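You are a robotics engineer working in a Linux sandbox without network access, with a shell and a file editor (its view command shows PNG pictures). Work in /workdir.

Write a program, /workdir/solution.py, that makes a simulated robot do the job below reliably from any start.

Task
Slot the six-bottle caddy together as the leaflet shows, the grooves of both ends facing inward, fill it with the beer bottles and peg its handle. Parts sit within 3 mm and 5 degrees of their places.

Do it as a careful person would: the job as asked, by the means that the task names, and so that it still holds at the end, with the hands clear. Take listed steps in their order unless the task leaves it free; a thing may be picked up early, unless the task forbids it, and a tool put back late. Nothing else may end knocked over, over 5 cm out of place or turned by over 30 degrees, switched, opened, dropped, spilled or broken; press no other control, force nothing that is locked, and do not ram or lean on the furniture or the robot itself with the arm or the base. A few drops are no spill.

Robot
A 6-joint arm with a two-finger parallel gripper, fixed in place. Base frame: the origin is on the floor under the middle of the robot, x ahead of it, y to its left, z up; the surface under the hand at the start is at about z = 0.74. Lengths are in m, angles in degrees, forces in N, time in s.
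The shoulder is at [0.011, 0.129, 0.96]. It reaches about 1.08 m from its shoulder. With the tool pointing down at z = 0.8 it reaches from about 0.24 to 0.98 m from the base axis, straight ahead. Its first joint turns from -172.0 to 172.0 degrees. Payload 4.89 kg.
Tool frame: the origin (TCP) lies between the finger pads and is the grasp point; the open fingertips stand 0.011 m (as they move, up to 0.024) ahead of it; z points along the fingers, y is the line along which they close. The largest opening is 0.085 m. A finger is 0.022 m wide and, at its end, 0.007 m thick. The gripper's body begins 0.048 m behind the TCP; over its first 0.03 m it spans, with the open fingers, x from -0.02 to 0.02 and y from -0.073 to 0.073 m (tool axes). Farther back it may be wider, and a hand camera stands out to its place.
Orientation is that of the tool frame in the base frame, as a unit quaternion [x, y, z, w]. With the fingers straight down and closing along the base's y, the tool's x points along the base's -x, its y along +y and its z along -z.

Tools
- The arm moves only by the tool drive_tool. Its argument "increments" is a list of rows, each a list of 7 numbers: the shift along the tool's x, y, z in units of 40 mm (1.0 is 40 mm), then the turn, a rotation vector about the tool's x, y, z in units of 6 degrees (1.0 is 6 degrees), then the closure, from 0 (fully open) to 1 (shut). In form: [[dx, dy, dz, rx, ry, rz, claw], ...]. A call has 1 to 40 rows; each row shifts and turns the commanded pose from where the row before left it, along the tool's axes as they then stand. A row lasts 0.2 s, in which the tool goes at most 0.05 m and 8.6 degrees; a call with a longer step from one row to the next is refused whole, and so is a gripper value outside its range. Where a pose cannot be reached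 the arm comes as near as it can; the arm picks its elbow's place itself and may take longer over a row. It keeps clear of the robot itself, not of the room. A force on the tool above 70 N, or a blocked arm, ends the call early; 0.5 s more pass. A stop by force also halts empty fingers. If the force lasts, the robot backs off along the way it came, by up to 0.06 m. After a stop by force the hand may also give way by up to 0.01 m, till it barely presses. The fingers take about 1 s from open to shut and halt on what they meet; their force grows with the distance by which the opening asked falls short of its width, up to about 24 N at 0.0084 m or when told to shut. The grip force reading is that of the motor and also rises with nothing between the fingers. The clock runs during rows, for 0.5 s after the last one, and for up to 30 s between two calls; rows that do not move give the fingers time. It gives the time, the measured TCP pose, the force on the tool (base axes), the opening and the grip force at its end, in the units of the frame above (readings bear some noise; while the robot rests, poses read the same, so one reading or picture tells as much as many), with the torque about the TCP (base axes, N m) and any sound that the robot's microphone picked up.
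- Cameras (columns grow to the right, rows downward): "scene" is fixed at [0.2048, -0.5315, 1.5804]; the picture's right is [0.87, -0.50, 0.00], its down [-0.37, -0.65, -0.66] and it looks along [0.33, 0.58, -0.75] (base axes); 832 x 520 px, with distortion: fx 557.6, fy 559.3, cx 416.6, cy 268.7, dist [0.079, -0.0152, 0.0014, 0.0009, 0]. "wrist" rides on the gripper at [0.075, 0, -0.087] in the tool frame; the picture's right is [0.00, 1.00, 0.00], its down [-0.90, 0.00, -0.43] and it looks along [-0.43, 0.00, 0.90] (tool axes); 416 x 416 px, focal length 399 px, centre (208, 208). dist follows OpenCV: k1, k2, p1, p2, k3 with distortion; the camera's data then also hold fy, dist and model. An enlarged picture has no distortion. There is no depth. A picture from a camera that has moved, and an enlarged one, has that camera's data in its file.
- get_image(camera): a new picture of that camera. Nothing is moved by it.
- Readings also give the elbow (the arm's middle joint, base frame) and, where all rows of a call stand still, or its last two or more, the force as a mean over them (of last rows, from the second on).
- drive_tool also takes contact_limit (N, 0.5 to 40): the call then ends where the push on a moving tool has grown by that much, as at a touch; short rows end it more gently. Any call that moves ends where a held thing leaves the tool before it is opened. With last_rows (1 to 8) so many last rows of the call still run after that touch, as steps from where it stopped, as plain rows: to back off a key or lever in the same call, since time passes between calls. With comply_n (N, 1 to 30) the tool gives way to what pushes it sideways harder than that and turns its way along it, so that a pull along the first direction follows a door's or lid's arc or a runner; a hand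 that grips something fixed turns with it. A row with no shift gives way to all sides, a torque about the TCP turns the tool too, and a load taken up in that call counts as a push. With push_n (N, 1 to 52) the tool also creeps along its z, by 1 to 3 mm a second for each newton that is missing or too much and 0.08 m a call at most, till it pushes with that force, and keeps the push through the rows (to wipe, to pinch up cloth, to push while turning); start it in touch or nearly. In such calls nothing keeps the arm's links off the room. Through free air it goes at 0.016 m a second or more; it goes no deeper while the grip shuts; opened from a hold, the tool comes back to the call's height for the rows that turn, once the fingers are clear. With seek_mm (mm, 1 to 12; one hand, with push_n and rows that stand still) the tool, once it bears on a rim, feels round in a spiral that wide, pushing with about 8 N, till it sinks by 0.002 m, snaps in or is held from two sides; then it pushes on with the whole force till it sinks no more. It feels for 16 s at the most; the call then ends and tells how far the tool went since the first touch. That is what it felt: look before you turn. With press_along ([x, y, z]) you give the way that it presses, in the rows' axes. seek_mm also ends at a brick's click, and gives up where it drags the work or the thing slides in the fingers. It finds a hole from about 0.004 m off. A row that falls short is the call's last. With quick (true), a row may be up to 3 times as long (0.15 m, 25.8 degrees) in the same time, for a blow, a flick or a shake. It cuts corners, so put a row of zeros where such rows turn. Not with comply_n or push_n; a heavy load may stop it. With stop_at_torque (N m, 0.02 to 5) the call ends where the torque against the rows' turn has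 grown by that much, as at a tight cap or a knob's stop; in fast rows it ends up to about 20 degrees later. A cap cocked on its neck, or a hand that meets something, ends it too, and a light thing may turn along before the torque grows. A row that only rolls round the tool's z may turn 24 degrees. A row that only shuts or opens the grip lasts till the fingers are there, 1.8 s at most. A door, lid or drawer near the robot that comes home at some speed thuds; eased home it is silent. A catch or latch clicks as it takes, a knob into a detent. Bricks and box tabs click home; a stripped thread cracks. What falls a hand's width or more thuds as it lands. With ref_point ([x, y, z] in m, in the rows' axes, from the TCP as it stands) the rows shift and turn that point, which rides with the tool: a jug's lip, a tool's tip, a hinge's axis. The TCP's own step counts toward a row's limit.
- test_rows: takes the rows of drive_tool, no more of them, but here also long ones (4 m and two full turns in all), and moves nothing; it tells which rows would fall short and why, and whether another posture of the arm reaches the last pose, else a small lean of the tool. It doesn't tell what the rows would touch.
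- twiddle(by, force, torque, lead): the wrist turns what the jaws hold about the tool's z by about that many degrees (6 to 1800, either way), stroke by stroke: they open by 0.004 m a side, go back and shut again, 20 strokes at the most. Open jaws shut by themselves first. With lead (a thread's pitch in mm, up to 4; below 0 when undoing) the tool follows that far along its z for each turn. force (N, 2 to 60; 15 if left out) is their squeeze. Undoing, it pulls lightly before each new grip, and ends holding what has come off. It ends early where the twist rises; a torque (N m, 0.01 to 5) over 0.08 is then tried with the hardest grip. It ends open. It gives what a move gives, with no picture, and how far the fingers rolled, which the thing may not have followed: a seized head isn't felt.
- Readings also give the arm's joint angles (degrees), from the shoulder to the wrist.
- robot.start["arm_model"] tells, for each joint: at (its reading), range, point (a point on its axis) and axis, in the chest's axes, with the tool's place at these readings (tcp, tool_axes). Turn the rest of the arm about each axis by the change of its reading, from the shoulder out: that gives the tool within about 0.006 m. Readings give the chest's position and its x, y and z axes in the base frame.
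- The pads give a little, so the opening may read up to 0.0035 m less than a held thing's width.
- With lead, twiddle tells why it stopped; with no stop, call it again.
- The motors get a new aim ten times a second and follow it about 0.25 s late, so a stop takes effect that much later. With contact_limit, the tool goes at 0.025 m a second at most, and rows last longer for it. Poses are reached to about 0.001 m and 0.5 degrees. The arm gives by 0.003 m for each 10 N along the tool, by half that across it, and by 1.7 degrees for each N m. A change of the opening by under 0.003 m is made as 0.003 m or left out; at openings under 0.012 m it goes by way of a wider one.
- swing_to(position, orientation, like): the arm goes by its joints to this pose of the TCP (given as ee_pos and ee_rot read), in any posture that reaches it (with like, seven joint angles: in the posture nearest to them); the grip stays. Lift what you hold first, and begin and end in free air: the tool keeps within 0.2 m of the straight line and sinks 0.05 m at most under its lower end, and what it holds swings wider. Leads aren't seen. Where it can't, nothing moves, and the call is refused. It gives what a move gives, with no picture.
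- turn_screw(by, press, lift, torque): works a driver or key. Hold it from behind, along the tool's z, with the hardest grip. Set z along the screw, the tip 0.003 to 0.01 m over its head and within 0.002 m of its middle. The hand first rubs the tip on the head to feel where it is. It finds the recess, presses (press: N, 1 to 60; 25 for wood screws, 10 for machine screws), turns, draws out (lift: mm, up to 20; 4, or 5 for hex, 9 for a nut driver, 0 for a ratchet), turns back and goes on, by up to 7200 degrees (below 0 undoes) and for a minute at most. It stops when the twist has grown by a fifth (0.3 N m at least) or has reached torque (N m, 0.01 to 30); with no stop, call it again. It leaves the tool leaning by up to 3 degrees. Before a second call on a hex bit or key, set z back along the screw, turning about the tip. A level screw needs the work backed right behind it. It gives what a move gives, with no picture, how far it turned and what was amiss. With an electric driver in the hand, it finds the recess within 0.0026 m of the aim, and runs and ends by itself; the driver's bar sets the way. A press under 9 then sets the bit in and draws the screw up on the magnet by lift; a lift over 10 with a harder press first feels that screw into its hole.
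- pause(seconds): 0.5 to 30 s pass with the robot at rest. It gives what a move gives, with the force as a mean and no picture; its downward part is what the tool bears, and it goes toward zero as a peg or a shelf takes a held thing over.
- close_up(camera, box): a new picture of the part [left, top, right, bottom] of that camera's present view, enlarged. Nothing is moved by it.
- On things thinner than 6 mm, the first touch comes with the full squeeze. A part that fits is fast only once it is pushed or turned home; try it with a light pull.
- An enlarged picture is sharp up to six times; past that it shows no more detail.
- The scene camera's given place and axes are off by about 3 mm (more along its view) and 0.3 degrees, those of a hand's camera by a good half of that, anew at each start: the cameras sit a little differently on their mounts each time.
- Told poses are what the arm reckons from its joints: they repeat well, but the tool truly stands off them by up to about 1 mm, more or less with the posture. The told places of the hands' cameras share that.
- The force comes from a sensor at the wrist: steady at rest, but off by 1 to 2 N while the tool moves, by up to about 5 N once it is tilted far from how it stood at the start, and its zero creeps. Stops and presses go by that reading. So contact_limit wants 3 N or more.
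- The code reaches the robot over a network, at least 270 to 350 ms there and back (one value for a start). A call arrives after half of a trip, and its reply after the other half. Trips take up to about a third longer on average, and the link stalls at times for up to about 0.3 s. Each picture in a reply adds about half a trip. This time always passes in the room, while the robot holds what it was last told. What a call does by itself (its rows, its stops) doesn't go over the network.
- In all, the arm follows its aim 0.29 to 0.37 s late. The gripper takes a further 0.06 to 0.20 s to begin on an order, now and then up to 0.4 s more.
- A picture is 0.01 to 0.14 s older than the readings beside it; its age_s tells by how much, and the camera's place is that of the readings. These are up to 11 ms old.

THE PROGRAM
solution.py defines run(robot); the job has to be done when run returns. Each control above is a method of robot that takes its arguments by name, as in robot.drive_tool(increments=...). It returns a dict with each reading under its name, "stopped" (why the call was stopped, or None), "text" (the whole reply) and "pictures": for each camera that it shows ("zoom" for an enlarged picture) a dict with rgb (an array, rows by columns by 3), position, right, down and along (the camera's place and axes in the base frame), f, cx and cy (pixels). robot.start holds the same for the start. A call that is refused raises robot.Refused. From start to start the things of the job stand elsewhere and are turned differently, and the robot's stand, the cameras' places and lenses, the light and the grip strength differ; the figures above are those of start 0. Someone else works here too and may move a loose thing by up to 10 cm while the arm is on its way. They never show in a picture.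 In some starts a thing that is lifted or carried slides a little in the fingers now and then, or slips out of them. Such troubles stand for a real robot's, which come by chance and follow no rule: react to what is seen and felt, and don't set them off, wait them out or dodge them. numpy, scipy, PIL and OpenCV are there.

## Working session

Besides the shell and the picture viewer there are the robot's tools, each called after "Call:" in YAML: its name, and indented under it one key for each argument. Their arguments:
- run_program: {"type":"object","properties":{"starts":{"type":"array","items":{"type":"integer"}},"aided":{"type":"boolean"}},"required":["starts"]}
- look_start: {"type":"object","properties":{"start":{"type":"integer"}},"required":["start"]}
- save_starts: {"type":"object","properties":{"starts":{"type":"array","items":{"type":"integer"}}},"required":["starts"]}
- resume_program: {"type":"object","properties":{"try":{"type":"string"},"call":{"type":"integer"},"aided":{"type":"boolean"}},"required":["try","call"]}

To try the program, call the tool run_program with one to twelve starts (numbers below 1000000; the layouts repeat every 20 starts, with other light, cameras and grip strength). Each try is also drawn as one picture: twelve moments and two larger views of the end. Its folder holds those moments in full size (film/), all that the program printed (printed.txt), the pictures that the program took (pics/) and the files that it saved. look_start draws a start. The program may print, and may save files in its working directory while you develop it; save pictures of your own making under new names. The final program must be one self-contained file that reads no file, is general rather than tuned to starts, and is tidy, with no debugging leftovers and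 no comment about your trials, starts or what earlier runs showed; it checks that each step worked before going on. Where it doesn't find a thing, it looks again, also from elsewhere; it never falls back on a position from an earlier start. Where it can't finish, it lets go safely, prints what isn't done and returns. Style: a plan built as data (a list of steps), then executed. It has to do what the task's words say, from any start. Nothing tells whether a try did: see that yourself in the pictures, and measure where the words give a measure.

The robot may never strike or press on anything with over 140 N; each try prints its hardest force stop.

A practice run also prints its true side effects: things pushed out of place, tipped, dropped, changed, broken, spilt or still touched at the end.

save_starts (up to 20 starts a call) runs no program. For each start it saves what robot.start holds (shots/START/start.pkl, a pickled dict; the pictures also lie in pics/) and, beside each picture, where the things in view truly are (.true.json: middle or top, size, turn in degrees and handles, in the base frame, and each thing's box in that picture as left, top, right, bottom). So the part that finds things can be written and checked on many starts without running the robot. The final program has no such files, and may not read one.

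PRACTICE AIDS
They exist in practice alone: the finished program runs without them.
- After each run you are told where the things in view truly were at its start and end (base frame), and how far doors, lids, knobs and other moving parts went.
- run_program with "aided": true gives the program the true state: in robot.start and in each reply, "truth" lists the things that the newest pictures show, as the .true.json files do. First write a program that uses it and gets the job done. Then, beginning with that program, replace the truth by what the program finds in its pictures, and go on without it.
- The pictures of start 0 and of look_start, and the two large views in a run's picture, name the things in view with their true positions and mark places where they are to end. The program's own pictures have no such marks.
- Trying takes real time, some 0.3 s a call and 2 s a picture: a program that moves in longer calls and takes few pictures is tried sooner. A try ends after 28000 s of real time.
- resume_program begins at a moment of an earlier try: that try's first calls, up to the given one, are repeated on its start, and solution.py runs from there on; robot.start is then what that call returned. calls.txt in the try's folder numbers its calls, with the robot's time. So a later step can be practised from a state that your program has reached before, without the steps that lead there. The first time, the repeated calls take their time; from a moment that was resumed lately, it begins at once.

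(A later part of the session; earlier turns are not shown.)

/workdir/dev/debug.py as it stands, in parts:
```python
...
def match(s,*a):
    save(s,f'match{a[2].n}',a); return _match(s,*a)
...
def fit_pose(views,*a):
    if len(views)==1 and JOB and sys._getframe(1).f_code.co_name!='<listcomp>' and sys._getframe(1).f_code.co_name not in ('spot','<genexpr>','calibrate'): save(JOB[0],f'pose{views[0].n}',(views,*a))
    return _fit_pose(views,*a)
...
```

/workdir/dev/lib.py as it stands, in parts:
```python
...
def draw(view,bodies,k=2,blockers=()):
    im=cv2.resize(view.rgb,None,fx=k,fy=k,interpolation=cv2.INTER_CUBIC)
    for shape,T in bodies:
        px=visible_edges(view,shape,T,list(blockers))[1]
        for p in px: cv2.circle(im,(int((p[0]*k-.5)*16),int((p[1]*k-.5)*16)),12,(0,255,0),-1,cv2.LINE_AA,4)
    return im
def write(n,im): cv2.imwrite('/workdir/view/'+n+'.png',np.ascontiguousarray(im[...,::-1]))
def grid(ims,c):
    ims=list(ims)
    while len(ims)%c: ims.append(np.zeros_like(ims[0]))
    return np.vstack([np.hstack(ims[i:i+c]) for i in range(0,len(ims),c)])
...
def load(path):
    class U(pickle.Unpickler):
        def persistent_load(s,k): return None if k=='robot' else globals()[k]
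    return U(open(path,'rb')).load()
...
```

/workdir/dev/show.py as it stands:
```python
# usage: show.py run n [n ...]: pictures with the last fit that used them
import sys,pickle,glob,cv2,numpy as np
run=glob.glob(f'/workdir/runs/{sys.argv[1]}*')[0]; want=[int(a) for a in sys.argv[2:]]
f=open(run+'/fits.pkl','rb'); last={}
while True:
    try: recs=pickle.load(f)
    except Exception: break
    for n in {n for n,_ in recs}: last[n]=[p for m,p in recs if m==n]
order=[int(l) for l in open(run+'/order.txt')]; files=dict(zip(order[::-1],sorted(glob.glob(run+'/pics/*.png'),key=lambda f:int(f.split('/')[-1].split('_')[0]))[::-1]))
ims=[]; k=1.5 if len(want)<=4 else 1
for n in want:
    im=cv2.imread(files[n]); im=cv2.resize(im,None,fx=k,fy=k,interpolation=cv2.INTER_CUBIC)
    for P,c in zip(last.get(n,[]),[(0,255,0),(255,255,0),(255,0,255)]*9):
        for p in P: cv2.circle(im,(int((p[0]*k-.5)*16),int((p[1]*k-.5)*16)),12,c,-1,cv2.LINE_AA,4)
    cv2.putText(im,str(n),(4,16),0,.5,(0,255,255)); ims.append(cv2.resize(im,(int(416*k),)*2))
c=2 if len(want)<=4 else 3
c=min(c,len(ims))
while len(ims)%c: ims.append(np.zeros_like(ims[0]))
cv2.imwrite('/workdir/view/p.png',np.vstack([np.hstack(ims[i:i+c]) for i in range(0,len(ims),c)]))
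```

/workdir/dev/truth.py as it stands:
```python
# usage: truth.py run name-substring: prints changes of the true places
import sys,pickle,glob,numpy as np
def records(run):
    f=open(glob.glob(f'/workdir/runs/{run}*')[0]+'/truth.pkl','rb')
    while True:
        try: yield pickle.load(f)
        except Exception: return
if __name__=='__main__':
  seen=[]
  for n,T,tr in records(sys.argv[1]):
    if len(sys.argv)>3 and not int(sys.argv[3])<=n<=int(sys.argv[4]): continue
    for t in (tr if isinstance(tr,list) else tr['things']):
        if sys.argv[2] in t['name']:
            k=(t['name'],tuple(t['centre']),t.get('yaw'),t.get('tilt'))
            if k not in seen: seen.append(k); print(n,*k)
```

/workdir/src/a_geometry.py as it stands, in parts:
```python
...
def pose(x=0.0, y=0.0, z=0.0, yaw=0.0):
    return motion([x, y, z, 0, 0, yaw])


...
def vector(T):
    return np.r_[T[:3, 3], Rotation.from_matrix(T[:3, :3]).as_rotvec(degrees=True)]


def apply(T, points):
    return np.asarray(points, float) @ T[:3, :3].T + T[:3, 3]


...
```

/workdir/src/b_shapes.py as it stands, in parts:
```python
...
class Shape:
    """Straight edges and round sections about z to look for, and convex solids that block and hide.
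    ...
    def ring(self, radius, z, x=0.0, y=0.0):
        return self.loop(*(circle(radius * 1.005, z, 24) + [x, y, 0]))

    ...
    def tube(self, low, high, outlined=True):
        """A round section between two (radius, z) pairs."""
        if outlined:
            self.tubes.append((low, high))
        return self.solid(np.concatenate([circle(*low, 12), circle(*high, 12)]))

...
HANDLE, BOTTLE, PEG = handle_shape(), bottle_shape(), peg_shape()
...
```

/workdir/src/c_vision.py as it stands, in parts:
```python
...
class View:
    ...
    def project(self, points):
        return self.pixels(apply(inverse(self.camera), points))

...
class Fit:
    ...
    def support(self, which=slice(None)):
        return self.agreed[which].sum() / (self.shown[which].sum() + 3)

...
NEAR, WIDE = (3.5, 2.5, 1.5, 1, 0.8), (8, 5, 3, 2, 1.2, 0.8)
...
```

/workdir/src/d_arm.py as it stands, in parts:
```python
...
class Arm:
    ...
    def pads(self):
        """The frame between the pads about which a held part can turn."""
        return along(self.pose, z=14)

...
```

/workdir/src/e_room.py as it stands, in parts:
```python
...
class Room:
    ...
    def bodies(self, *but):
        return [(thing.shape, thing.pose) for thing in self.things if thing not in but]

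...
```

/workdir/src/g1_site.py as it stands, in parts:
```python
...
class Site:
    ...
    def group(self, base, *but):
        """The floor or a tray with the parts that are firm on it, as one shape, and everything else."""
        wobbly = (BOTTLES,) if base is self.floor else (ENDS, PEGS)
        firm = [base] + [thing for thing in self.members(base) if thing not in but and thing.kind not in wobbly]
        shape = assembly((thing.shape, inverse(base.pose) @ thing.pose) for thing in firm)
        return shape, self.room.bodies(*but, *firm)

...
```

```bash
cd /workdir && grep -E "^(STEP|TROUBLE|END|GAVE)|SLID|placed|holes|confirm|part\?" runs/028_start31/log.txt | cut -c1-220
```

```text
STEP 0 find the parts call 0 real 0 cpu 0
STEP 1 end call 22 real 42 cpu 11
  placed [ 0.19 -0.03 -0.13 -0.02  0.02  0.26] floor [760.31  32.84 758.3   -0.     0.01  84.76]
STEP 2 end call 47 real 77 cpu 12
  placed [ 0.06  0.44 -0.17 -0.   -0.03  0.18] floor [759.92  32.29 758.54  -0.01   0.03  84.77]
STEP 3 maple slat call 88 real 136 cpu 15
  placed [-0.73  0.24 -0.26 -0.03  0.    0.05] floor [760.    33.07 758.42   0.03   0.02  84.86]
STEP 4 maple slat call 114 real 174 cpu 17
  placed [0.42 0.29 0.14 0.01 0.02 0.09] floor [759.94  33.07 757.91   0.    -0.    84.85]
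STEP 5 red slat call 141 real 213 cpu 18
  placed [-0.25  0.33 -0.17  0.    0.01  0.08] floor [759.83  31.92 758.06  -0.    -0.01  84.8 ]
STEP 6 red slat call 169 real 255 cpu 20
  placed [-0.56  0.2   0.13 -0.    0.    0.07] floor [759.94  32.29 757.87   0.    -0.02  84.85]
STEP 7 maple slat call 194 real 292 cpu 22
  placed [0.1  0.33 0.09 0.   0.01 0.2 ] floor [759.73  31.87 757.99  -0.    -0.01  84.83]
STEP 8 maple slat call 217 real 329 cpu 23
  placed [ 0.16  0.23 -0.06  0.    0.01  0.15] floor [759.75  32.71 758.     0.02  -0.    84.78]
STEP 9 long divider call 245 real 371 cpu 25
  placed [ 0.27 -0.27 -0.15  0.01 -0.    0.1 ] floor [760.12  32.89 758.67   0.03  -0.01  84.79]
STEP 10 short divider call 286 real 433 cpu 29
  placed [-0.21  0.53  0.28  0.01 -0.01 -0.11] floor [760.31  32.91 758.21   0.03   0.01  84.79]
STEP 11 short divider call 315 real 478 cpu 33
  placed [ 0.31 -0.06  0.28  0.    0.03  0.11] floor [760.43  33.42 758.28   0.03  -0.02  84.77]
STEP 12 bottle call 345 real 522 cpu 36
  placed [ 3.9  -0.61  0.15  0.01  0.06 -0.08] floor [760.2   32.45 758.04   0.03  -0.06  84.84]
TROUBLE 373 Trouble('the bottle does not sit in its place')
  placed [ 3.21 -0.1  -0.27 -0.02  0.03 -0.08] floor [760.58  32.6  758.31   0.04  -0.05  84.86]
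TROUBLE 402 Trouble('the bottle does not sit in its place')
  placed [ 2.06  0.12 -0.2   0.    0.05 -0.09] floor [760.54  32.47 758.32   0.03  -0.06  84.86]
STEP 13 bottle call 430 real 664 cpu 52
  placed [ 1.24 -0.21  0.09  0.04 -0.   -0.03] floor [760.86  34.1  758.55  -0.01   0.    84.85]
STEP 14 bottle call 458 real 713 cpu 59
  placed [ 2.77 -0.6   0.38  0.03  0.    0.01] floor [760.82  32.99 758.11   0.03  -0.03  84.76]
STEP 15 bottle call 485 real 760 cpu 66
  placed [ 3.27 -0.28 -0.13 -0.02 -0.   -0.12] floor [760.6   32.95 758.2    0.03  -0.    84.91]
TROUBLE 513 Trouble('the bottle does not sit in its place')
  placed [ 1.25 -1.04 -0.   -0.05 -0.02 -0.05] floor [760.61  32.95 758.24   0.04  -0.    84.9 ]
STEP 16 bottle call 542 real 853 cpu 77
  placed [ 4.2  -0.23  0.19 -0.01  0.01 -0.01] floor [760.68  33.5  758.36   0.     0.01  84.74]
TROUBLE 569 Trouble('the bottle does not sit in its place')
  placed [ 0.37  1.05  0.15 -0.04  0.    0.05] floor [760.87  33.6  758.24   0.02   0.02  84.72]
STEP 17 bottle call 597 real 960 cpu 92
  placed [ 1.66 -0.1  -0.02 -0.05  0.02  0.03] floor [760.43  32.3  758.37   0.02  -0.03  84.78]
STEP 18 handle, first end call 625 real 1013 cpu 100
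  SLID [ 1.41  0.25  2.42  0.01 -0.17  0.03]
  SLID [-0.16 -0.22 -2.36  0.01 -0.19  0.04]
  holes [ 14.05 216.21] left 106.0134835407219 [array([-0.48, -0.06, -0.41,  0.11,  3.49,  0.09]), array([ 0.64, -0.57, -0.47, -0.04, -2.75,  0.12])]
  holes [ 11.55 215.76] left 104.96584967589395 [array([ 0.25,  0.18, -0.08,  0.02,  2.78,  0.  ]), array([-0.17, -0.08, -0.08, -0.02, -2.69,  0.01])]
  holes [ 10.57 214.91] left 104.12635036696805 [array([ 0.17,  0.07, -0.04,  0.01,  2.77,  0.03]), array([-0.06, -0.1 , -0.04, -0.01, -2.72,  0.07])]
  holes [ 10.24 214.11] left 103.17836419107765 [array([-0.  ,  0.15,  0.04,  0.03,  3.02, -0.04]), array([ 0.15, -0.02,  0.03, -0.02, -2.84,  0.02])]
STEP 19 handle, second end call 665 real 1113 cpu 111
  holes [  7.94 219.5 ] [-110.53    0.11   -0.45    0.     -5.15    0.11] [array([ 0.36, -0.05, -0.04,  0.05,  0.07,  0.01]), array([-0.31, -0.12, -0.04, -0.02, -2.61,  0.03])]
  holes [-99.6  103.12] left 3.026604781720536 [array([-0.76, -0.02,  0.35,  0.01,  0.14, -0.11]), array([ 0.55,  0.  ,  0.36,  0.07,  0.53, -0.04])]
  holes [-99.39 103.22] left 2.137931654298825 [array([-0.33, -0.  ,  0.07,  0.01,  0.35, -0.01]), array([ 0.51, -0.14,  0.08,  0.01,  0.22, -0.01])]
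  holes [-99.57 103.08] left -0.367860132734279 [array([ 0.49, -0.02, -0.29,  0.02,  0.84, -0.  ]), array([-0.18, -0.2 , -0.3 ,  0.04, -0.31,  0.01])]
  holes [-101.53  103.05] left -1.624957817917391 [array([-0.37, -0.25,  0.16, -0.01,  0.89,  0.03]), array([ 0.41, -0.04,  0.16,  0.04, -0.9 ,  0.03])]
  holes [-101.08  102.69] left -0.2968515517558501 [array([-0.2 , -0.11,  0.07,  0.01,  0.55,  0.05]), array([ 0.42, -0.29,  0.09,  0.02, -0.36,  0.12])]
  holes [-104.6    99.82] [ 1.33 -0.01  0.53  0.03  0.59 -0.07] [array([-0.02,  0.12, -0.1 ,  0.02, -0.34, -0.11]), array([ 0.23, -0.  , -0.1 ,  0.03,  0.33, -0.02])]
STEP 20 peg call 734 real 1282 cpu 145
TROUBLE 738 Missing('the peg is not where it was')
  confirm [746, 748] [ 769.69 -183.74  789.34    2.73    1.44    0.14] [0.28 0.19]
  part? 750 [ 802.89 -111.93  746.7 ] 6.123233995736766e-17 0.55 [38.] False True
  part? 750 [ 794.58 -115.71  766.7 ] 6.123233995736766e-17 0.56 [38.] True True
  part? 750 [ 864.09 -112.91  746.69] 6.123233995736766e-17 0.06 [9.] False True
  part? 750 [ 852.96 -117.34  766.69] 6.123233995736766e-17 0.08 [11.] True True
  part? 750 [ 822.05 -116.65  766.69] 6.123233995736766e-17 0.59 [37.] True True
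  confirm [754, 756] [ 821.72 -143.82  766.7    68.01   70.09  -68.01] [0.46 0.35]
  part? 750 [804.3  -99.64 766.69] 6.123233995736766e-17 0.41 [38.] True True
  part? 750 [ 830.56 -112.94  746.68] 6.123233995736766e-17 0.52 [37.] False True
  part? 750 [814.76 -95.38 746.69] 6.123233995736766e-17 0.55 [16.] False True
  part? 750 [ 868.56 -142.37  766.69] 6.123233995736766e-17 0.17 [16.] True True
  part? 750 [ 878.46 -139.93  746.68] 6.123233995736766e-17 0.29 [14.] True True
  part? 750 [ 882.26 -137.88  746.69] 6.123233995736766e-17 0.00 [0.] True True
  part? 750 [ 892.21 -224.93  746.69] 6.123233995736766e-17 0.33 [12.] True False
  part? 750 [ 752.89 -116.99  766.69] 6.123233995736766e-17 0.37 [36.] True True
  part? 750 [672.27 -83.32 746.69] 6.123233995736766e-17 0.44 [13.] True True
  part? 750 [ 879.55 -222.43  766.69] 6.123233995736766e-17 0.45 [16.] False False
  part? 750 [ 742.19 -113.5   746.68] 6.123233995736766e-17 0.33 [36.] False True
  part? 758 [ 798.16 -114.8   746.69] 6.123233995736766e-17 0.77 [37.] False True
  part? 758 [ 795.14 -114.94  766.69] 6.123233995736766e-17 0.75 [39.] True True
  confirm [760, 763] [ 794.   -115.6   766.67  -72.78   66.96   72.78] [0.46 0.33]
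  part? 758 [ 822.96 -114.98  766.69] 6.123233995736766e-17 0.65 [38.] True True
  confirm [765, 767] [ 820.93 -141.56  766.72   72.04   67.46  -72.04] [0.42 0.35]
  part? 758 [ 826.63 -114.85  746.69] 6.123233995736766e-17 0.64 [36.] False True
  part? 758 [ 875.55 -114.96  746.69] 6.123233995736766e-17 0.68 [36.] False True
  part? 758 [ 927.61 -157.36  766.69] 6.123233995736766e-17 0.00 [0.] False True
  part? 758 [ 848.47 -115.04  766.69] 6.123233995736766e-17 0.59 [38.] True True
  confirm [769, 771] [ 848.64 -115.69  766.69  -70.35   68.59   70.35] [0.14 0.13]
  part? 758 [ 762.07 -114.84  746.69] 6.123233995736766e-17 0.55 [36.] False True
  part? 758 [ 855.07 -114.92  746.69] 6.123233995736766e-17 0.59 [36.] False True
  part? 758 [937.11 -64.36 766.69] 6.123233995736766e-17 0.00 [0.] False True
  part? 758 [ 770.16 -114.85  746.69] 6.123233995736766e-17 0.60 [36.] False True
  part? 758 [950.11 -61.36 746.69] 6.123233995736766e-17 0.00 [0.] True True
  part? 758 [994.61 -78.86 766.69] 6.123233995736766e-17 0.00 [0.] False False
  part? 758 [ 808.69 -115.36  766.69] 6.123233995736766e-17 0.76 [39.] True True
  confirm [773, 775] [ 807.9  -157.78  766.68   70.69   68.37  -70.69] [0.6  0.65]
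TROUBLE 783 Missing('the peg slipped out of the fingers')
  confirm [798, 800] [ 810.35 -158.95 1018.94   61.96   66.52  -69.71] [0.29 0.23]
  part? 802 [ 876.51 -175.81  766.69] 6.123233995736766e-17 0.00 [0.] True True
  part? 802 [ 881.01 -186.31  746.69] 6.123233995736766e-17 0.00 [0.] False True
  part? 802 [ 919.22 -117.36  766.69] 6.123233995736766e-17 0.46 [25.] False False
  part? 802 [ 922.01 -115.31  766.69] 6.123233995736766e-17 0.00 [0.] False True
  part? 802 [ 924.51 -123.81  746.69] 6.123233995736766e-17 0.00 [0.] True True
  part? 802 [ 919.12 -116.89  766.69] 6.123233995736766e-17 0.44 [25.] False False
  part? 802 [956.01 -83.31 746.69] 6.123233995736766e-17 0.00 [0.] True True
  part? 802 [ 926.17 -125.29  746.69] 6.123233995736766e-17 0.18 [11.] True False
  part? 802 [810.51 -27.81 746.69] 6.123233995736766e-17 0.00 [0.] True True
  part? 802 [808.18 -18.08 766.69] 6.123233995736766e-17 0.73 [12.] False True
  part? 802 [ 884.25 -192.26  746.7 ] 6.123233995736766e-17 0.17 [9.] True False
  part? 802 [821.01  -0.31 746.69] 6.123233995736766e-17 0.00 [0.] True True
  part? 802 [ 989.01 -128.31  746.69] 6.123233995736766e-17 0.00 [0.] True False
  part? 802 [ 877.68 -176.19  766.68] 6.123233995736766e-17 0.21 [15.] False False
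  part? 802 [914.19 -17.24 766.69] 6.123233995736766e-17 0.54 [21.] False True
  part? 802 [821.01   2.31 766.69] 6.123233995736766e-17 0.00 [0.] False True
  part? 804 [1010.14 -168.03  766.7 ] 6.123233995736766e-17 0.43 [4.] False True
  part? 804 [1021.49 -165.09  746.69] 6.123233995736766e-17 0.40 [2.] True False
  part? 804 [1021.33 -263.11  746.68] 6.123233995736766e-17 0.25 [13.] True False
  part? 804 [1009.37 -260.61  766.68] 6.123233995736766e-17 0.23 [15.] False False
  part? 804 [ 926.86 -261.13  746.69] 6.123233995736766e-17 0.63 [36.] True False
  part? 804 [ 919.86 -258.72  766.69] 6.123233995736766e-17 0.60 [36.] False True
  part? 804 [ 939.   -238.45  766.69] 6.123233995736766e-17 0.74 [35.] False True
  part? 804 [ 975.03 -145.65  746.69] 6.123233995736765e-17 0.00 [0.] True True
  part? 804 [ 927.96 -158.14  766.69] 6.123233995736766e-17 0.40 [2.] False True
  part? 804 [ 983.04 -246.62  746.69] 6.123233995736766e-17 0.74 [36.] True True
  part? 804 [ 939.53 -245.15  746.69] 6.123233995736766e-17 0.70 [37.] True True
  part? 804 [ 802.08 -315.37  746.7 ] 6.123233995736766e-17 0.35 [40.] False True
  part? 804 [ 965.03 -148.65  766.69] 6.123233995736765e-17 0.00 [0.] False True
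  part? 804 [ 806.3  -228.35  746.69] 6.123233995736766e-17 0.59 [36.] False True
  part? 804 [ 799.75 -310.06  766.69] 6.123233995736766e-17 0.35 [42.] True True
  part? 804 [ 979.41 -265.25  746.69] 6.123233995736766e-17 0.63 [36.] True False
  part? 806 [ 789.66 -476.44  746.7 ] 6.123233995736766e-17 0.60 [40.] True True
  confirm [808, 810] [ 789.55 -476.12  746.71  -70.04   68.79   70.04] [0.4  0.52]
  part? 806 [ 786.81 -472.75  766.69] 6.123233995736766e-17 0.40 [40.] False True
  part? 806 [ 832.69 -469.35  766.69] 6.123233995736766e-17 0.74 [40.] False True
  part? 806 [ 839.54 -476.61  746.69] 6.123233995736766e-17 0.65 [40.] True True
  part? 806 [ 857.06 -469.02  766.7 ] 6.123233995736766e-17 0.51 [40.] False True
  part? 806 [ 868.01 -476.22  746.69] 6.123233995736766e-17 0.62 [40.] True True
  part? 806 [ 795.74 -370.68  746.69] 6.123233995736766e-17 0.72 [36.] True False
  part? 806 [ 933.48 -257.92  746.69] 6.123233995736766e-17 0.72 [34.] True False
  part? 806 [ 920.04 -263.94  766.69] 6.123233995736766e-17 0.59 [36.] False False
  part? 806 [ 946.61 -237.    746.69] 6.123233995736766e-17 0.66 [32.] True True
  part? 806 [ 791.29 -356.19  746.69] 6.123233995736766e-17 0.64 [36.] True False
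  part? 806 [ 792.1  -369.54  766.69] 6.123233995736766e-17 0.66 [38.] False False
  part? 806 [ 787.42 -355.81  766.69] 6.123233995736766e-17 0.63 [38.] False False
  part? 806 [ 802.66 -307.7   746.68] 6.123233995736766e-17 0.56 [36.] False True
  part? 806 [ 931.97 -476.29  746.69] 6.123233995736766e-17 0.65 [36.] True True
  part? 806 [ 798.82 -309.72  766.69] 6.123233995736766e-17 0.58 [38.] True True
  confirm [812, 814] [ 799.98 -308.66  766.56  -71.58   67.77   71.58] [0.21 0.31]
  part? 816 [636.03 -65.51 746.69] 6.123233995736766e-17 0.68 [37.] False True
  part? 816 [626.55 -63.7  766.69] 6.123233995736766e-17 0.68 [37.] True True
  confirm [818, 820] [624.63 -60.98 766.6  -66.99  70.72  66.99] [0.37 0.4 ]
  part? 816 [576.54 -60.31 746.69] 6.123233995736766e-17 0.83 [36.] False False
  part? 816 [668.13 -68.27 746.69] 6.123233995736766e-17 0.64 [14.] False True
  part? 816 [571.34 -58.99 766.68] 6.123233995736766e-17 0.81 [38.] False False
  part? 816 [669.39 -67.49 766.7 ] 6.123233995736766e-17 0.68 [28.] True True
  part? 816 [718.13 -60.01 746.69] 6.123233995736766e-17 0.00 [0.] True False
  part? 816 [657.28 -66.47 766.68] 6.123233995736766e-17 0.77 [36.] True True
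  confirm [822, 824] [657.41 -63.9  766.91  73.17  66.69 -73.17] [0.45 0.66]
  part? 816 [576.94 -60.43 746.69] 6.123233995736766e-17 0.65 [36.] False False
  part? 816 [694.3   14.55 766.69] 6.123233995736766e-17 0.00 [0.] False True
  part? 816 [707.63 -59.51 766.69] 6.123233995736766e-17 0.00 [0.] False False
  part? 816 [712.63   9.99 766.69] 6.123233995736766e-17 0.00 [0.] False False
  part? 816 [637.65 -63.42 766.69] 6.123233995736766e-17 0.71 [36.] True True
  confirm [826, 828] [ 630.92 -105.51  766.73   75.97   64.7   -75.97] [0.61 0.67]
TROUBLE 832 Missing('the fingers met something at the peg')
  confirm [844, 846] [ 630.89 -104.66  768.69   76.03   67.87  -72.46] [0.75 0.67]
TROUBLE 850 Missing('the fingers met something at the peg')
  confirm [872, 874] [ 630.74 -103.8   768.94   80.25   71.52  -69.33] [0.78 0.66]
GAVE UP Missing('the fingers met something at the peg')
END call 878 real 1557 cpu 170
```

View /workdir/runs/028_start31/film.png

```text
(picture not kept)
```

```bash
cd /workdir && awk '/^STEP 12/,/^TROUBLE 373/' runs/028_start31/log.txt | cut -c1-200; python3 dev/truth.py 028 bottle 360 373 | cut -c1-120; python3 dev/truth.py 028 floor 360 373
```

```text
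STEP 12 bottle call 345 real 522 cpu 36
  choose [ 823.01 -317.97  920.13] grip [0] roll -2
   d346 t703 r1 [812.6  63.2 867.2] F [0.1 0.1 1.4] M [ 0.02  0.   -0.06] w47.5    
   d347 t710 r30 [ 825.  -316.2  966.6] F [ 1.  -1.   0.5] M [ 0.02  0.03 -0.03] w47.5    
  fit [348, 349] [-0.15 -0.92  0.72 -0.02  0.02 -0.14] sup [0.58 0.72] [120 530] 0.2s
  fit [348, 349] [-0.11 -1.03  0.6  -0.02  0.02 -0.12] sup [0.55 0.73] [119 530] 0.2s
  fit [350] [-0.    0.06  0.11  0.    0.    0.17] sup [0.58] [160] 0.0s
   d351 t716 r10 [ 823.7 -318.7  921.2] F [ 0.1 -0.5  1.3] M [-0.    0.   -0.04] w47.5 {'contact_limit': 6}   
  fit [352] [ 0.35 -0.27  0.19  0.    0.   -0.08] sup [0.68] [212] 0.1s
   d353 t718 r1 [ 823.6 -318.6  921.3] F [-0.1 -0.6  1.1] M [ 0.    0.03 -0.01] w25.1    
   d354 t720 r4 [ 823.4 -318.4  934.9] F [ 0.5 -1.  -2.5] M [-0.    0.03 -0.06] w25.1    
   d355 t729 r37 [ 803.6   97.2 1148.4] F [ 0.9 -0.6 -3.1] M [-0.01  0.   -0.03] w25.1    
  fit [356, 357] [-0.23 -0.28 -0.07  0.01 -0.04  0.05] [ 0.12 -0.16 -0.09  0.17  0.69 -0.  ] sup [0.75 0.95 0.82 0.45] [575 636 157  75] 0.3s
   d358 t734 r7 [ 800.5   97.  1102.9] F [ 1.1 -0.6 -3.5] M [ 0.01  0.01 -0.04] w25.1    
   d359 t735 r3 [ 801.1   97.1 1094.7] F [ 0.4 -0.4 -3.1] M [ 0.01  0.02 -0.04] w25.1 {'contact_limit': 4.0}   
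  advance 170.0 -> 170.4
  fit [360, 361] [-0.17  0.11  0.1   0.02 -0.07  0.02] [ 0.23 -0.09 -0.12  0.13  0.72 -0.  ] sup [0.83 0.95 0.79 0.61] [601 704 157  82] 0.3s
  align 361 [-0.53 -0.18  0.28]
   d362 t739 r2 [ 800.6   97.4 1086.3] F [ 1.1 -1.3 -3.2] M [ 0.01  0.03 -0.04] w25.1    
   d363 t740 r2 [ 800.2   97.2 1080.5] F [ 0.1 -0.5 -3.2] M [-0.01  0.01 -0.03] w25.1    
  feel [] level 165.0 left 156.1 miss [ -1.12  -1.21 156.08] felt [0. 0. 0. 0. 0. 0.]
   d364 t745 r17 [ 800.7   95.6 1013.9] F [ 1.4 -0.5 -2.4] M [ 0.   -0.01 -0.04] w25.1 {'contact_limit': 4.0}   
  advance 89.0 -> 89.5
  fit [365, 366] [-0.24  0.15 -0.13  0.01 -0.11 -0.08] [ 0.33 -0.13 -0.16  0.2   0.65 -0.  ] sup [0.81 0.95 0.82 0.69] [560 825 134  90] 0.5s
  align 366 [ 0.39 -1.05  0.51]
   d367 t749 r2 [ 800.9   95.6 1005.9] F [ 1.  -0.6 -3.1] M [ 0.01  0.01 -0.04] w25.1    
   d368 t750 r2 [801.2  95.8 998.5] F [ 0.5 -0.9 -3.6] M [ 0.02  0.01 -0.03] w25.1    
  feel [] level 84.0 left 74.3 miss [ 0.58 -0.41 74.25] felt [0. 0. 0. 0. 0. 0.]
   d369 t756 r25 [801.4  94.8 925.6] F [ 1.2 -1.3 -1.5] M [ 0.04 -0.02 -0.03] w25.1 {'contact_limit': 8} stopped in row 23: the force on the tool changed by as much  {'stopped in row 23': "the force o
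  advance 0.0 -> 1.4
   d370 t758 r1 [801.4  94.9 925.6] F [ 1.1 -1.2  1.2] M [ 0.01  0.02 -0.03] w47.5    
   d371 t760 r6 [800.6  95.2 970.9] F [ 1.2 -0.8  0.3] M [ 0.02  0.02 -0.06] w47.5    
  fit [372, 373] [-0.36  0.16 -0.15 -0.02 -0.06  0.08] [ 1.75 -0.81  0.09  0.    0.   -0.  ] sup [0.79 0.94 0.51 0.72] [626 899  72  76] 0.4s
  placed [ 3.9  -0.61  0.15  0.01  0.06 -0.08] floor [760.2   32.45 758.04   0.03  -0.06  84.84]
TROUBLE 373 Trouble('the bottle does not sit in its place')
360 small beer bottle (0.622, -0.242, 0.837) -150.0 0
360 small beer bottle (0.722, -0.242, 0.837) -125.0 0
360 caddy floor (0.76, 0.034, 0.749) -95.0 0
```

```bash
cd /workdir && cat > dev/tb.py <<'E'
import sys; sys.path.insert(0,'dev')
from truth import records
import numpy as np
run,name=sys.argv[1:3]; ns=[int(a) for a in sys.argv[3:]]
for n,T,tr in records(run):
    if n in ns:
        for t in (tr if isinstance(tr,list) else tr['things']):
            if name in t['name']: print(n,{k:v for k,v in t.items() if k not in ('box','size','boxes')})
E
python3 dev/tb.py 028 bottle 357 361 366 373 402 | cut -c1-200 | grep -v "0.837"; python3 dev/show.py 028 365 366 372 373
```

```text
(no output)
```

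View /workdir/view/p.png

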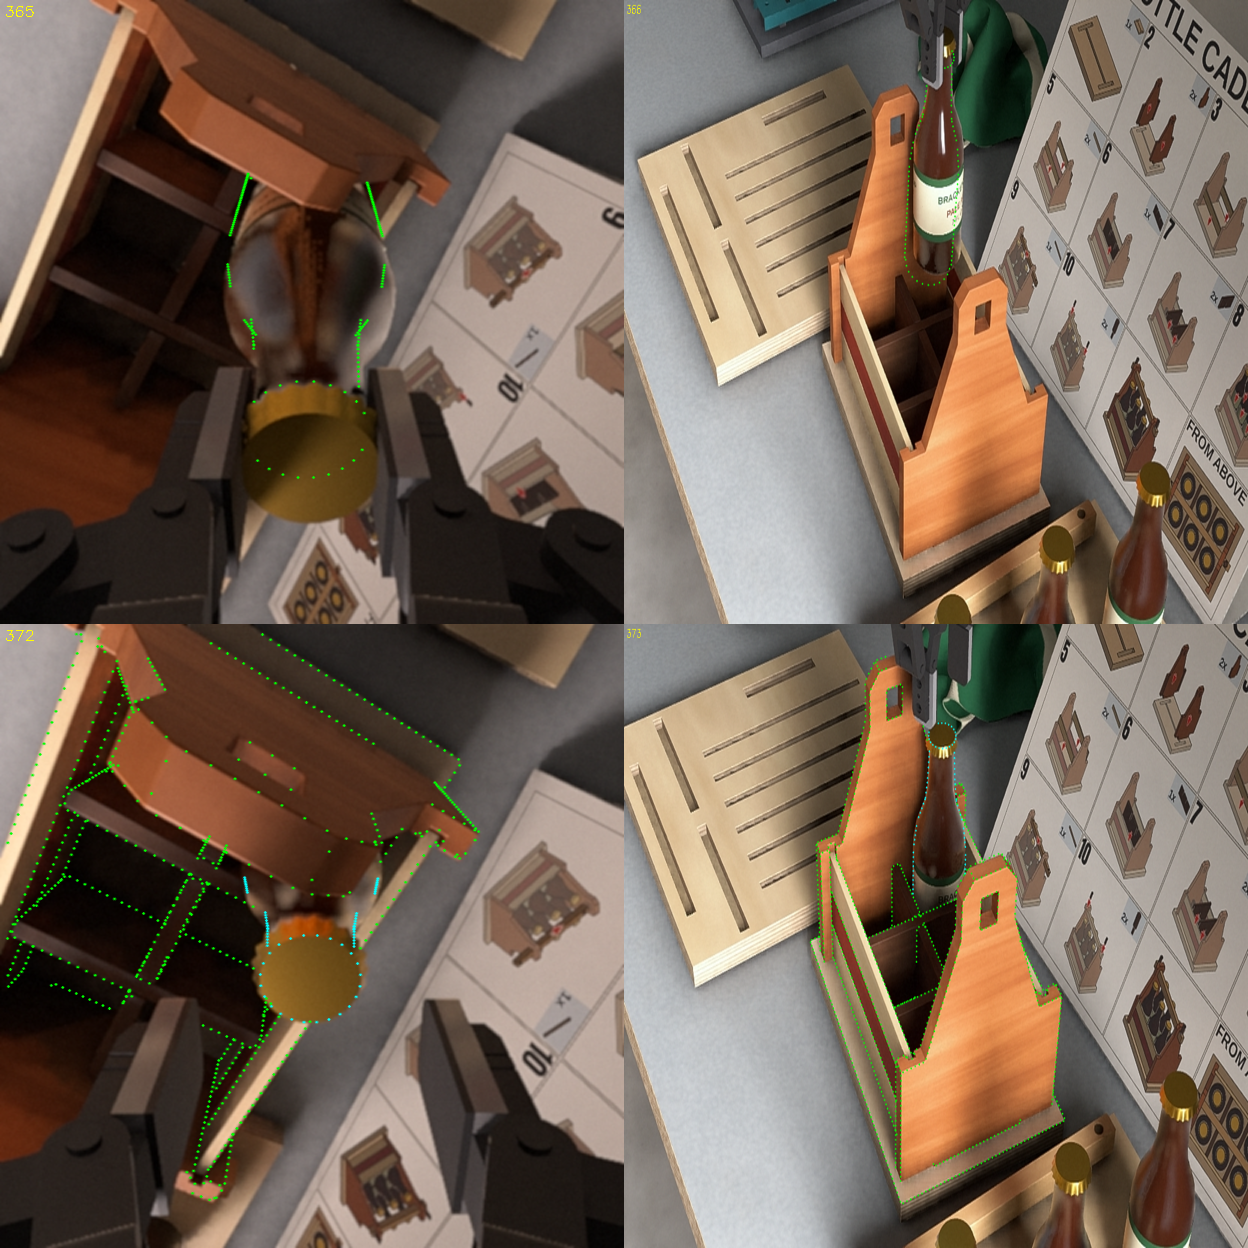

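```bash
cd /workdir && python3 dev/show.py 028 348 349 350 352; python3 - <<'E'
import sys; sys.path.insert(0,'dev')
from truth import records
for n,T,tr in records('028'):
    if n in (348,350,352,356,360,365,372): print(n,[(t['centre'],t.get('tilt')) for t in tr if 'bottle' in t['name'] and t['centre'][0]>.79])
E
```

```text
348 []
350 []
352 []
356 []
360 []
365 []
372 []
```

View /workdir/view/p.png

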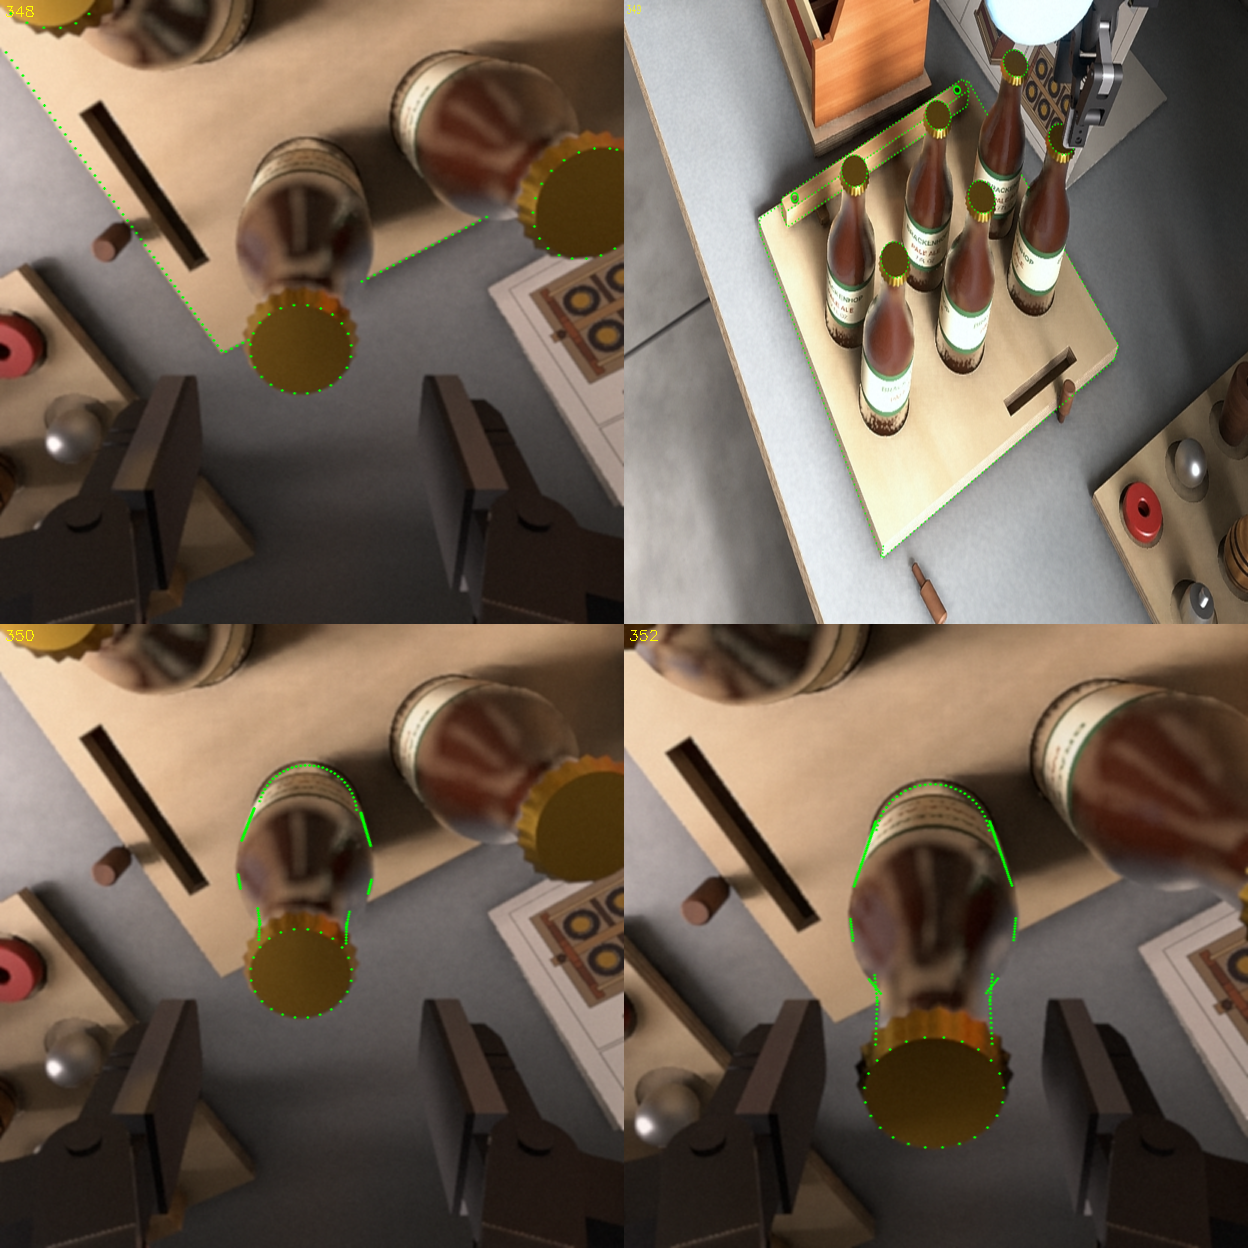

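```bash
cd /workdir && cat > dev/rematch.py <<'E'
# usage: rematch.py run n [k]: repeats the match of near view n and draws it
import sys; sys.path.insert(0,'/workdir/dev')
exec(open('/workdir/dev/lib.py').read())
def log(*a): pass
def rematch(run,n):
    job,a=load(glob.glob(f'/workdir/runs/{run}*')[0]+f'/match{n}.pkl')
    sup=job.match(*a); return job,a,sup
if __name__=='__main__':
    ims=[]
    for n in sys.argv[2:]:
        job,(base,loose,near,far),sup=rematch(sys.argv[1],int(n))
        print(n,np.round(sup,2),job.load and vector(inverse(pose(z=14))@job.gripped@inverse(job.load[1])@pose(z=14)))
        things=[t for t,_ in loose]; sh,oth=job.group(base,*things)
        B=[(sh,base.pose)]+[(t.shape,t.pose) for t in things]
        for v in (near,far): ims.append(cv2.resize(draw(v,B,2,B+oth),(640,640)))
    write('p',grid(ims,2))
E
python3 dev/rematch.py 028 356 360; grep -A12 -E "^STEP 1[3-7]" runs/028_start31/log.txt | grep -E "fit.*\] \[.*\] sup" | cut -c1-170
```

```text
356 [0.71] [-0.12  0.16  0.08 -0.17 -0.69  0.  ]
360 [0.74] [-0.23  0.09  0.12 -0.13 -0.72  0.  ]
  fit [432, 433] [-0.03 -0.25  0.68 -0.02  0.01  0.06] sup [0.79 0.75] [187 519] 0.3s
  fit [434] [ 0.34 -0.21 -0.1   0.    0.    0.07] sup [0.57] [163] 0.0s
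  fit [436] [ 0.16 -0.    0.21  0.    0.    0.07] sup [0.61] [212] 0.1s
  fit [440, 441] [ 0.87  0.55  0.49  0.01 -0.01  0.03] [ 0.17 -0.03 -0.   -0.2   0.83  0.  ] sup [0.68 0.94 0.84 0.77] [401 595 171  92] 0.5s
  fit [440, 441] [ 0.88  0.55  0.51  0.01 -0.01  0.03] [ 0.17 -0.03  0.   -0.2   0.82  0.  ] sup [0.67 0.94 0.85 0.77] [401 595 172  92] 0.4s
  fit [460, 461] [ 0.15 -0.2   0.86 -0.05  0.03 -0.06] sup [0.72 0.67] [152 472] 0.3s
  fit [460, 461] [ 0.12 -0.22  0.89 -0.05  0.03 -0.04] sup [0.77 0.68] [152 472] 0.2s
  fit [462] [ 0.3   0.03 -0.04  0.    0.   -0.05] sup [0.61] [163] 0.1s
  fit [464] [-0.23  0.03  0.22  0.    0.   -0.  ] sup [0.7] [212] 0.1s
  fit [468, 469] [-1.23  0.47  0.35 -0.   -0.01 -0.04] [-0.09 -0.08  0.03 -0.07  0.66  0.  ] sup [0.8  0.95 0.78 0.76] [419 617 171  81] 0.4s
  fit [487, 488] [-0.33  0.34  0.6  -0.    0.02  0.04] sup [0.78 0.69] [242 426] 0.1s
  fit [487, 488] [-0.34  0.32  0.61 -0.    0.03  0.05] sup [0.79 0.68] [243 426] 0.2s
  fit [489] [ 0.07 -0.29  0.12  0.    0.    0.09] sup [0.67] [156] 0.0s
  fit [491] [ 0.33  0.22  0.12  0.    0.   -0.04] sup [0.69] [212] 0.1s
  fit [495, 496] [-0.06  0.79  0.65  0.03 -0.01 -0.03] [-0.28 -0.1  -0.13 -0.1   0.96  0.  ] sup [0.81 0.94 0.9  0.78] [529 578 154  80] 0.3s
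  fit [544, 545] [ 0.27 -0.71  0.61 -0.03  0.03 -0.2 ] sup [0.56 0.68] [162 332] 0.2s
  fit [544, 545] [ 0.27 -0.73  0.59 -0.03  0.03 -0.2 ] sup [0.55 0.7 ] [162 332] 0.2s
  fit [546] [ 0.01 -0.09  0.01  0.    0.   -0.26] sup [0.6] [160] 0.1s
  fit [548] [ 0.66 -0.01  0.14  0.    0.    0.14] sup [0.67] [212] 0.1s
  fit [552, 553] [ 0.25  0.33  0.2  -0.01  0.   -0.14] [ 0.28  0.03 -0.06 -0.12  0.7  -0.  ] sup [0.76 0.95 0.84 0.71] [493 622 155  99] 0.4s
  fit [599, 600] [ 0.31  1.24 -0.09 -0.02  0.06  0.75] sup [0.46 0.71] [290 421] 0.2s
  fit [599, 600] [ 0.27  1.19 -0.06 -0.02  0.07  0.72] sup [0.47 0.71] [292 421] 0.1s
  fit [601] [-0.06  0.1   0.1   0.    0.   -0.11] sup [0.69] [164] 0.0s
  fit [603] [ 0.71 -0.3   0.31  0.    0.    0.07] sup [0.57] [212] 0.0s
  fit [607, 608] [-0.3   0.61 -0.06  0.01 -0.02  0.08] [ 0.51 -0.07 -0.2   0.03  0.78 -0.  ] sup [0.6  0.94 0.82 0.68] [316 612 156  97] 0.3s
  fit [607, 608] [-0.3   0.6  -0.06  0.01 -0.02  0.08] [ 0.52 -0.07 -0.2   0.03  0.78 -0.  ] sup [0.59 0.94 0.82 0.69] [316 612 156  97] 0.4s
```

View /workdir/view/p.png

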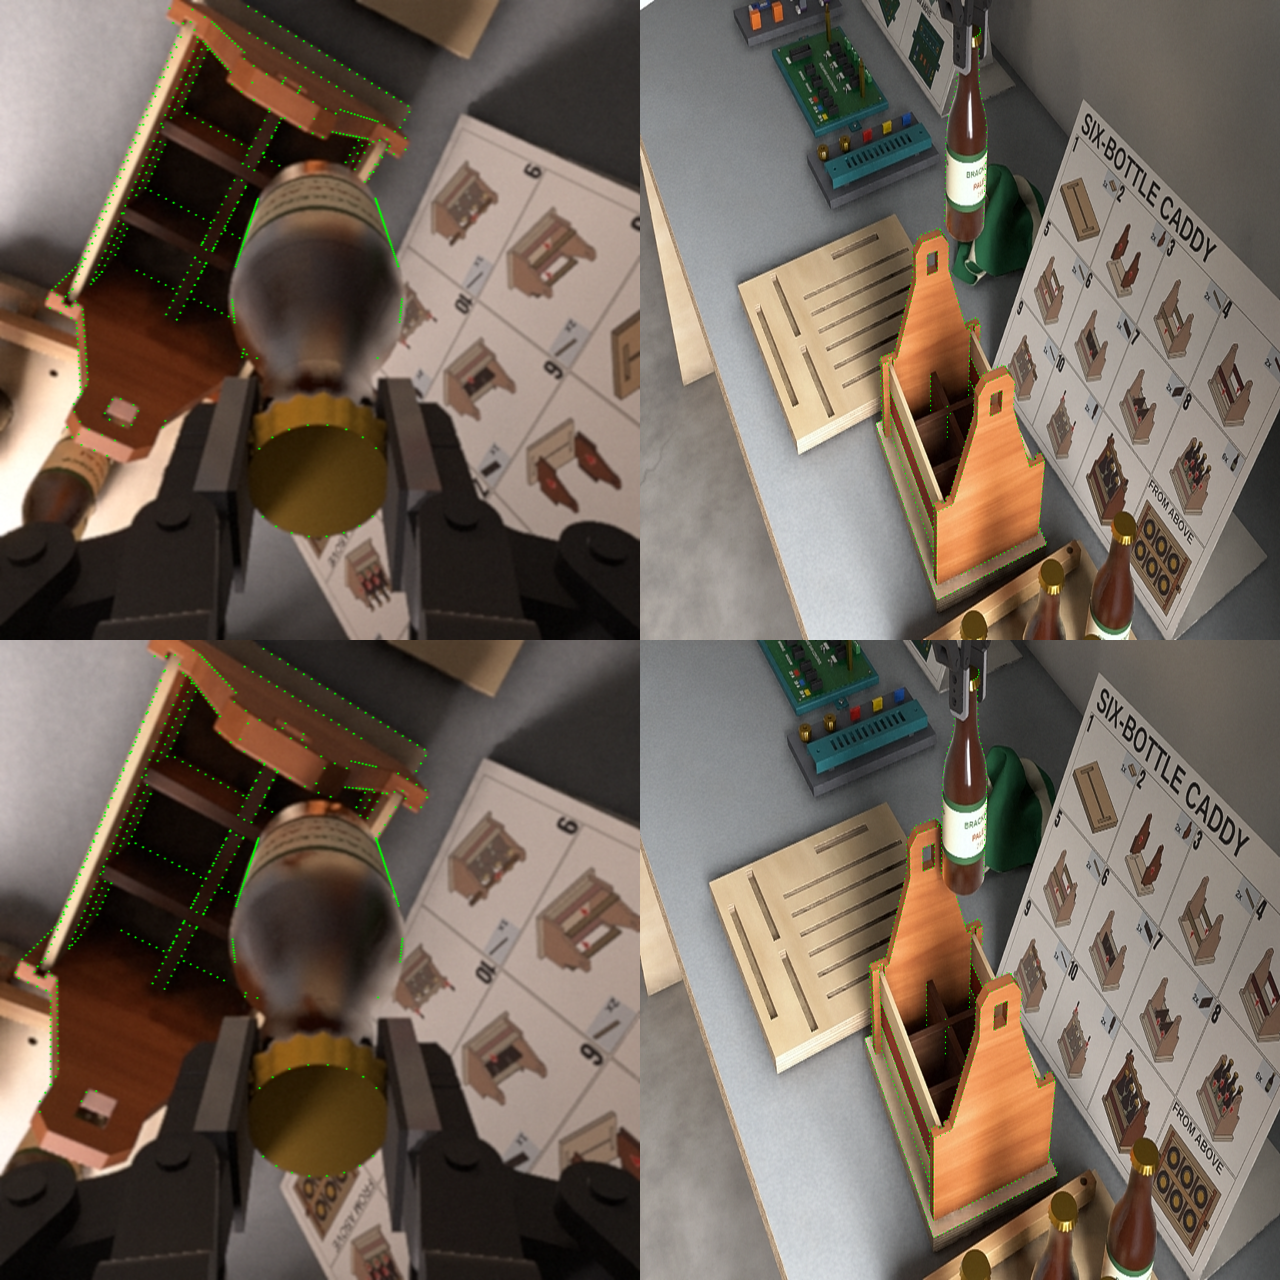

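```bash
cd /workdir && cat > /tmp/t.py <<'E'
exec(open('/workdir/dev/rematch.py').read().split("if __name__")[0])
def mk(r,sh=23,zs=-67,ring=24.9,z1=-85):
    shape = Shape().ring(12.9, 0).ring(ring, -165).tube((14.6, -6), (12.8, 0), False)
    profile = [(r, -166), (r, z1), (sh, zs), (15.2, -48), (13.2, -33), (11.5, -6)]
    for low, high in zip(profile, profile[1:]): shape.tube(low, high)
    return shape
for a in [(26,),(26.2,),(26.4,),(25.8,),(26,23.4),(26.2,23.4)]:
    BOTTLE.__dict__.update(mk(*a).__dict__); out=[]
    for n in (356,360,365,440,468,495,552,607):
        job,_,sup=rematch('028',n); out.append([*vector(inverse(pose(z=14))@job.gripped@inverse(job.load[1])@pose(z=14))[[0,2,4]],sup[0]])
    print(a,np.mean(out,0),np.array(out)[:,2])
E
python3 /tmp/t.py
```

```text
(26,) [-0.16  0.09 -0.75  0.78] [-0.69 -0.72 -0.65 -0.83 -0.66 -0.96 -0.7  -0.78]
(26.2,) [-0.14  0.08 -0.72  0.79] [-0.69 -0.72 -0.51 -0.82 -0.64 -0.97 -0.65 -0.78]
(26.4,) [-0.09  0.03 -0.67  0.79] [-0.66 -0.7  -0.28 -0.79 -0.63 -0.96 -0.62 -0.76]
(25.8,) [-0.17  0.1  -0.76  0.71] [-0.7  -0.73 -0.75 -0.82 -0.67 -0.94 -0.71 -0.78]
(26, 23.4) [-0.15  0.07 -0.76  0.79] [-0.68 -0.73 -0.72 -0.81 -0.65 -0.97 -0.7  -0.79]
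(26.2, 23.4) [-0.14  0.08 -0.72  0.79] [-0.68 -0.72 -0.51 -0.81 -0.64 -0.97 -0.65 -0.78]
```

```bash
cd /workdir && cat > /tmp/t.py <<'E'
exec(open('/workdir/dev/rematch.py').read().split("if __name__")[0])
ims=[]
for n in (356,360,440,468,495,552,607):
    job,(base,loose,near,far),sup=rematch('028',n); part=job.load[0]; T=job.arm.pose@job.gripped; o=[]
    for vs in ([near],[far]):
        f=fit_pose(vs,BOTTLE,T,(1,.8,.4,.2,2,.2),job.room.bodies(part),NEAR,job.arm.pads()); o+= [f.values[[0,1,2,3,4]],round(f.support(),2)]
    print(n,*o,'tilt of hold',vector(T)[3:5].round(2), T[:3,2].round(3),job.arm.pose[:3,0].round(2))
    if len(ims)<3:
        k=4; im=draw(far,[(BOTTLE,T)],k); c=(far.project(apply(T,[[0,0,-83]]))[0]*k).astype(int); im=np.pad(im,((500,500),(500,500),(0,0))); ims.append(im[c[1]+50:c[1]+950,c[0]+330:c[0]+670])
write('p',np.hstack(ims))
E
python3 /tmp/t.py
```

```text
356 [ 0.04 -0.16 -0.    0.17  0.73] 0.82 [ 0.07  0.01 -0.01 -0.01 -0.04] 0.75 tilt of hold [0.28 0.15] [-0.   -0.01  1.  ] [-0.41  0.91  0.  ]
360 [ 0.13 -0.09 -0.02  0.13  0.78] 0.77 [ 0.27 -0.22  0.03  0.02  0.07] 0.86 tilt of hold [-0.25 -0.35] [-0.    0.01  1.  ] [-0.42  0.91 -0.01]
440 [ 0.16 -0.01 -0.02 -0.19  0.86] 0.86 [ 0.63  0.08  0.2  -0.04  0.36] 0.77 tilt of hold [0.32 0.3 ] [ 0.01 -0.    1.  ] [-0.58 -0.82  0.  ]
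468 [-0.11 -0.07  0.04 -0.09  0.71] 0.81 [ 0.09 -0.11  0.04  0.01  0.29] 0.87 tilt of hold [ 0.29 -0.14] [-0.   -0.01  1.  ] [-1.    0.09 -0.  ]
495 [-0.29 -0.09 -0.13 -0.17  1.03] 0.91 [ 0.16 -0.07  0.03  0.01  0.54] 0.78 tilt of hold [ 0.38 -0.32] [-0.01 -0.01  1.  ] [-1.    0.09 -0.  ]
552 [ 0.27  0.02 -0.07 -0.11  0.74] 0.85 [ 0.56  0.29  0.17 -0.01 -0.11] 0.79 tilt of hold [-0.27  0.12] [-0.    0.01  1.  ] [-0.58 -0.82  0.01]
607 [ 0.46 -0.08 -0.15  0.03  0.81] 0.84 [ 0.38 -0.32  0.04  0.02  0.45] 0.73 tilt of hold [0.01 0.25] [ 0. -0.  1.] [-0.41  0.91  0.  ]
```

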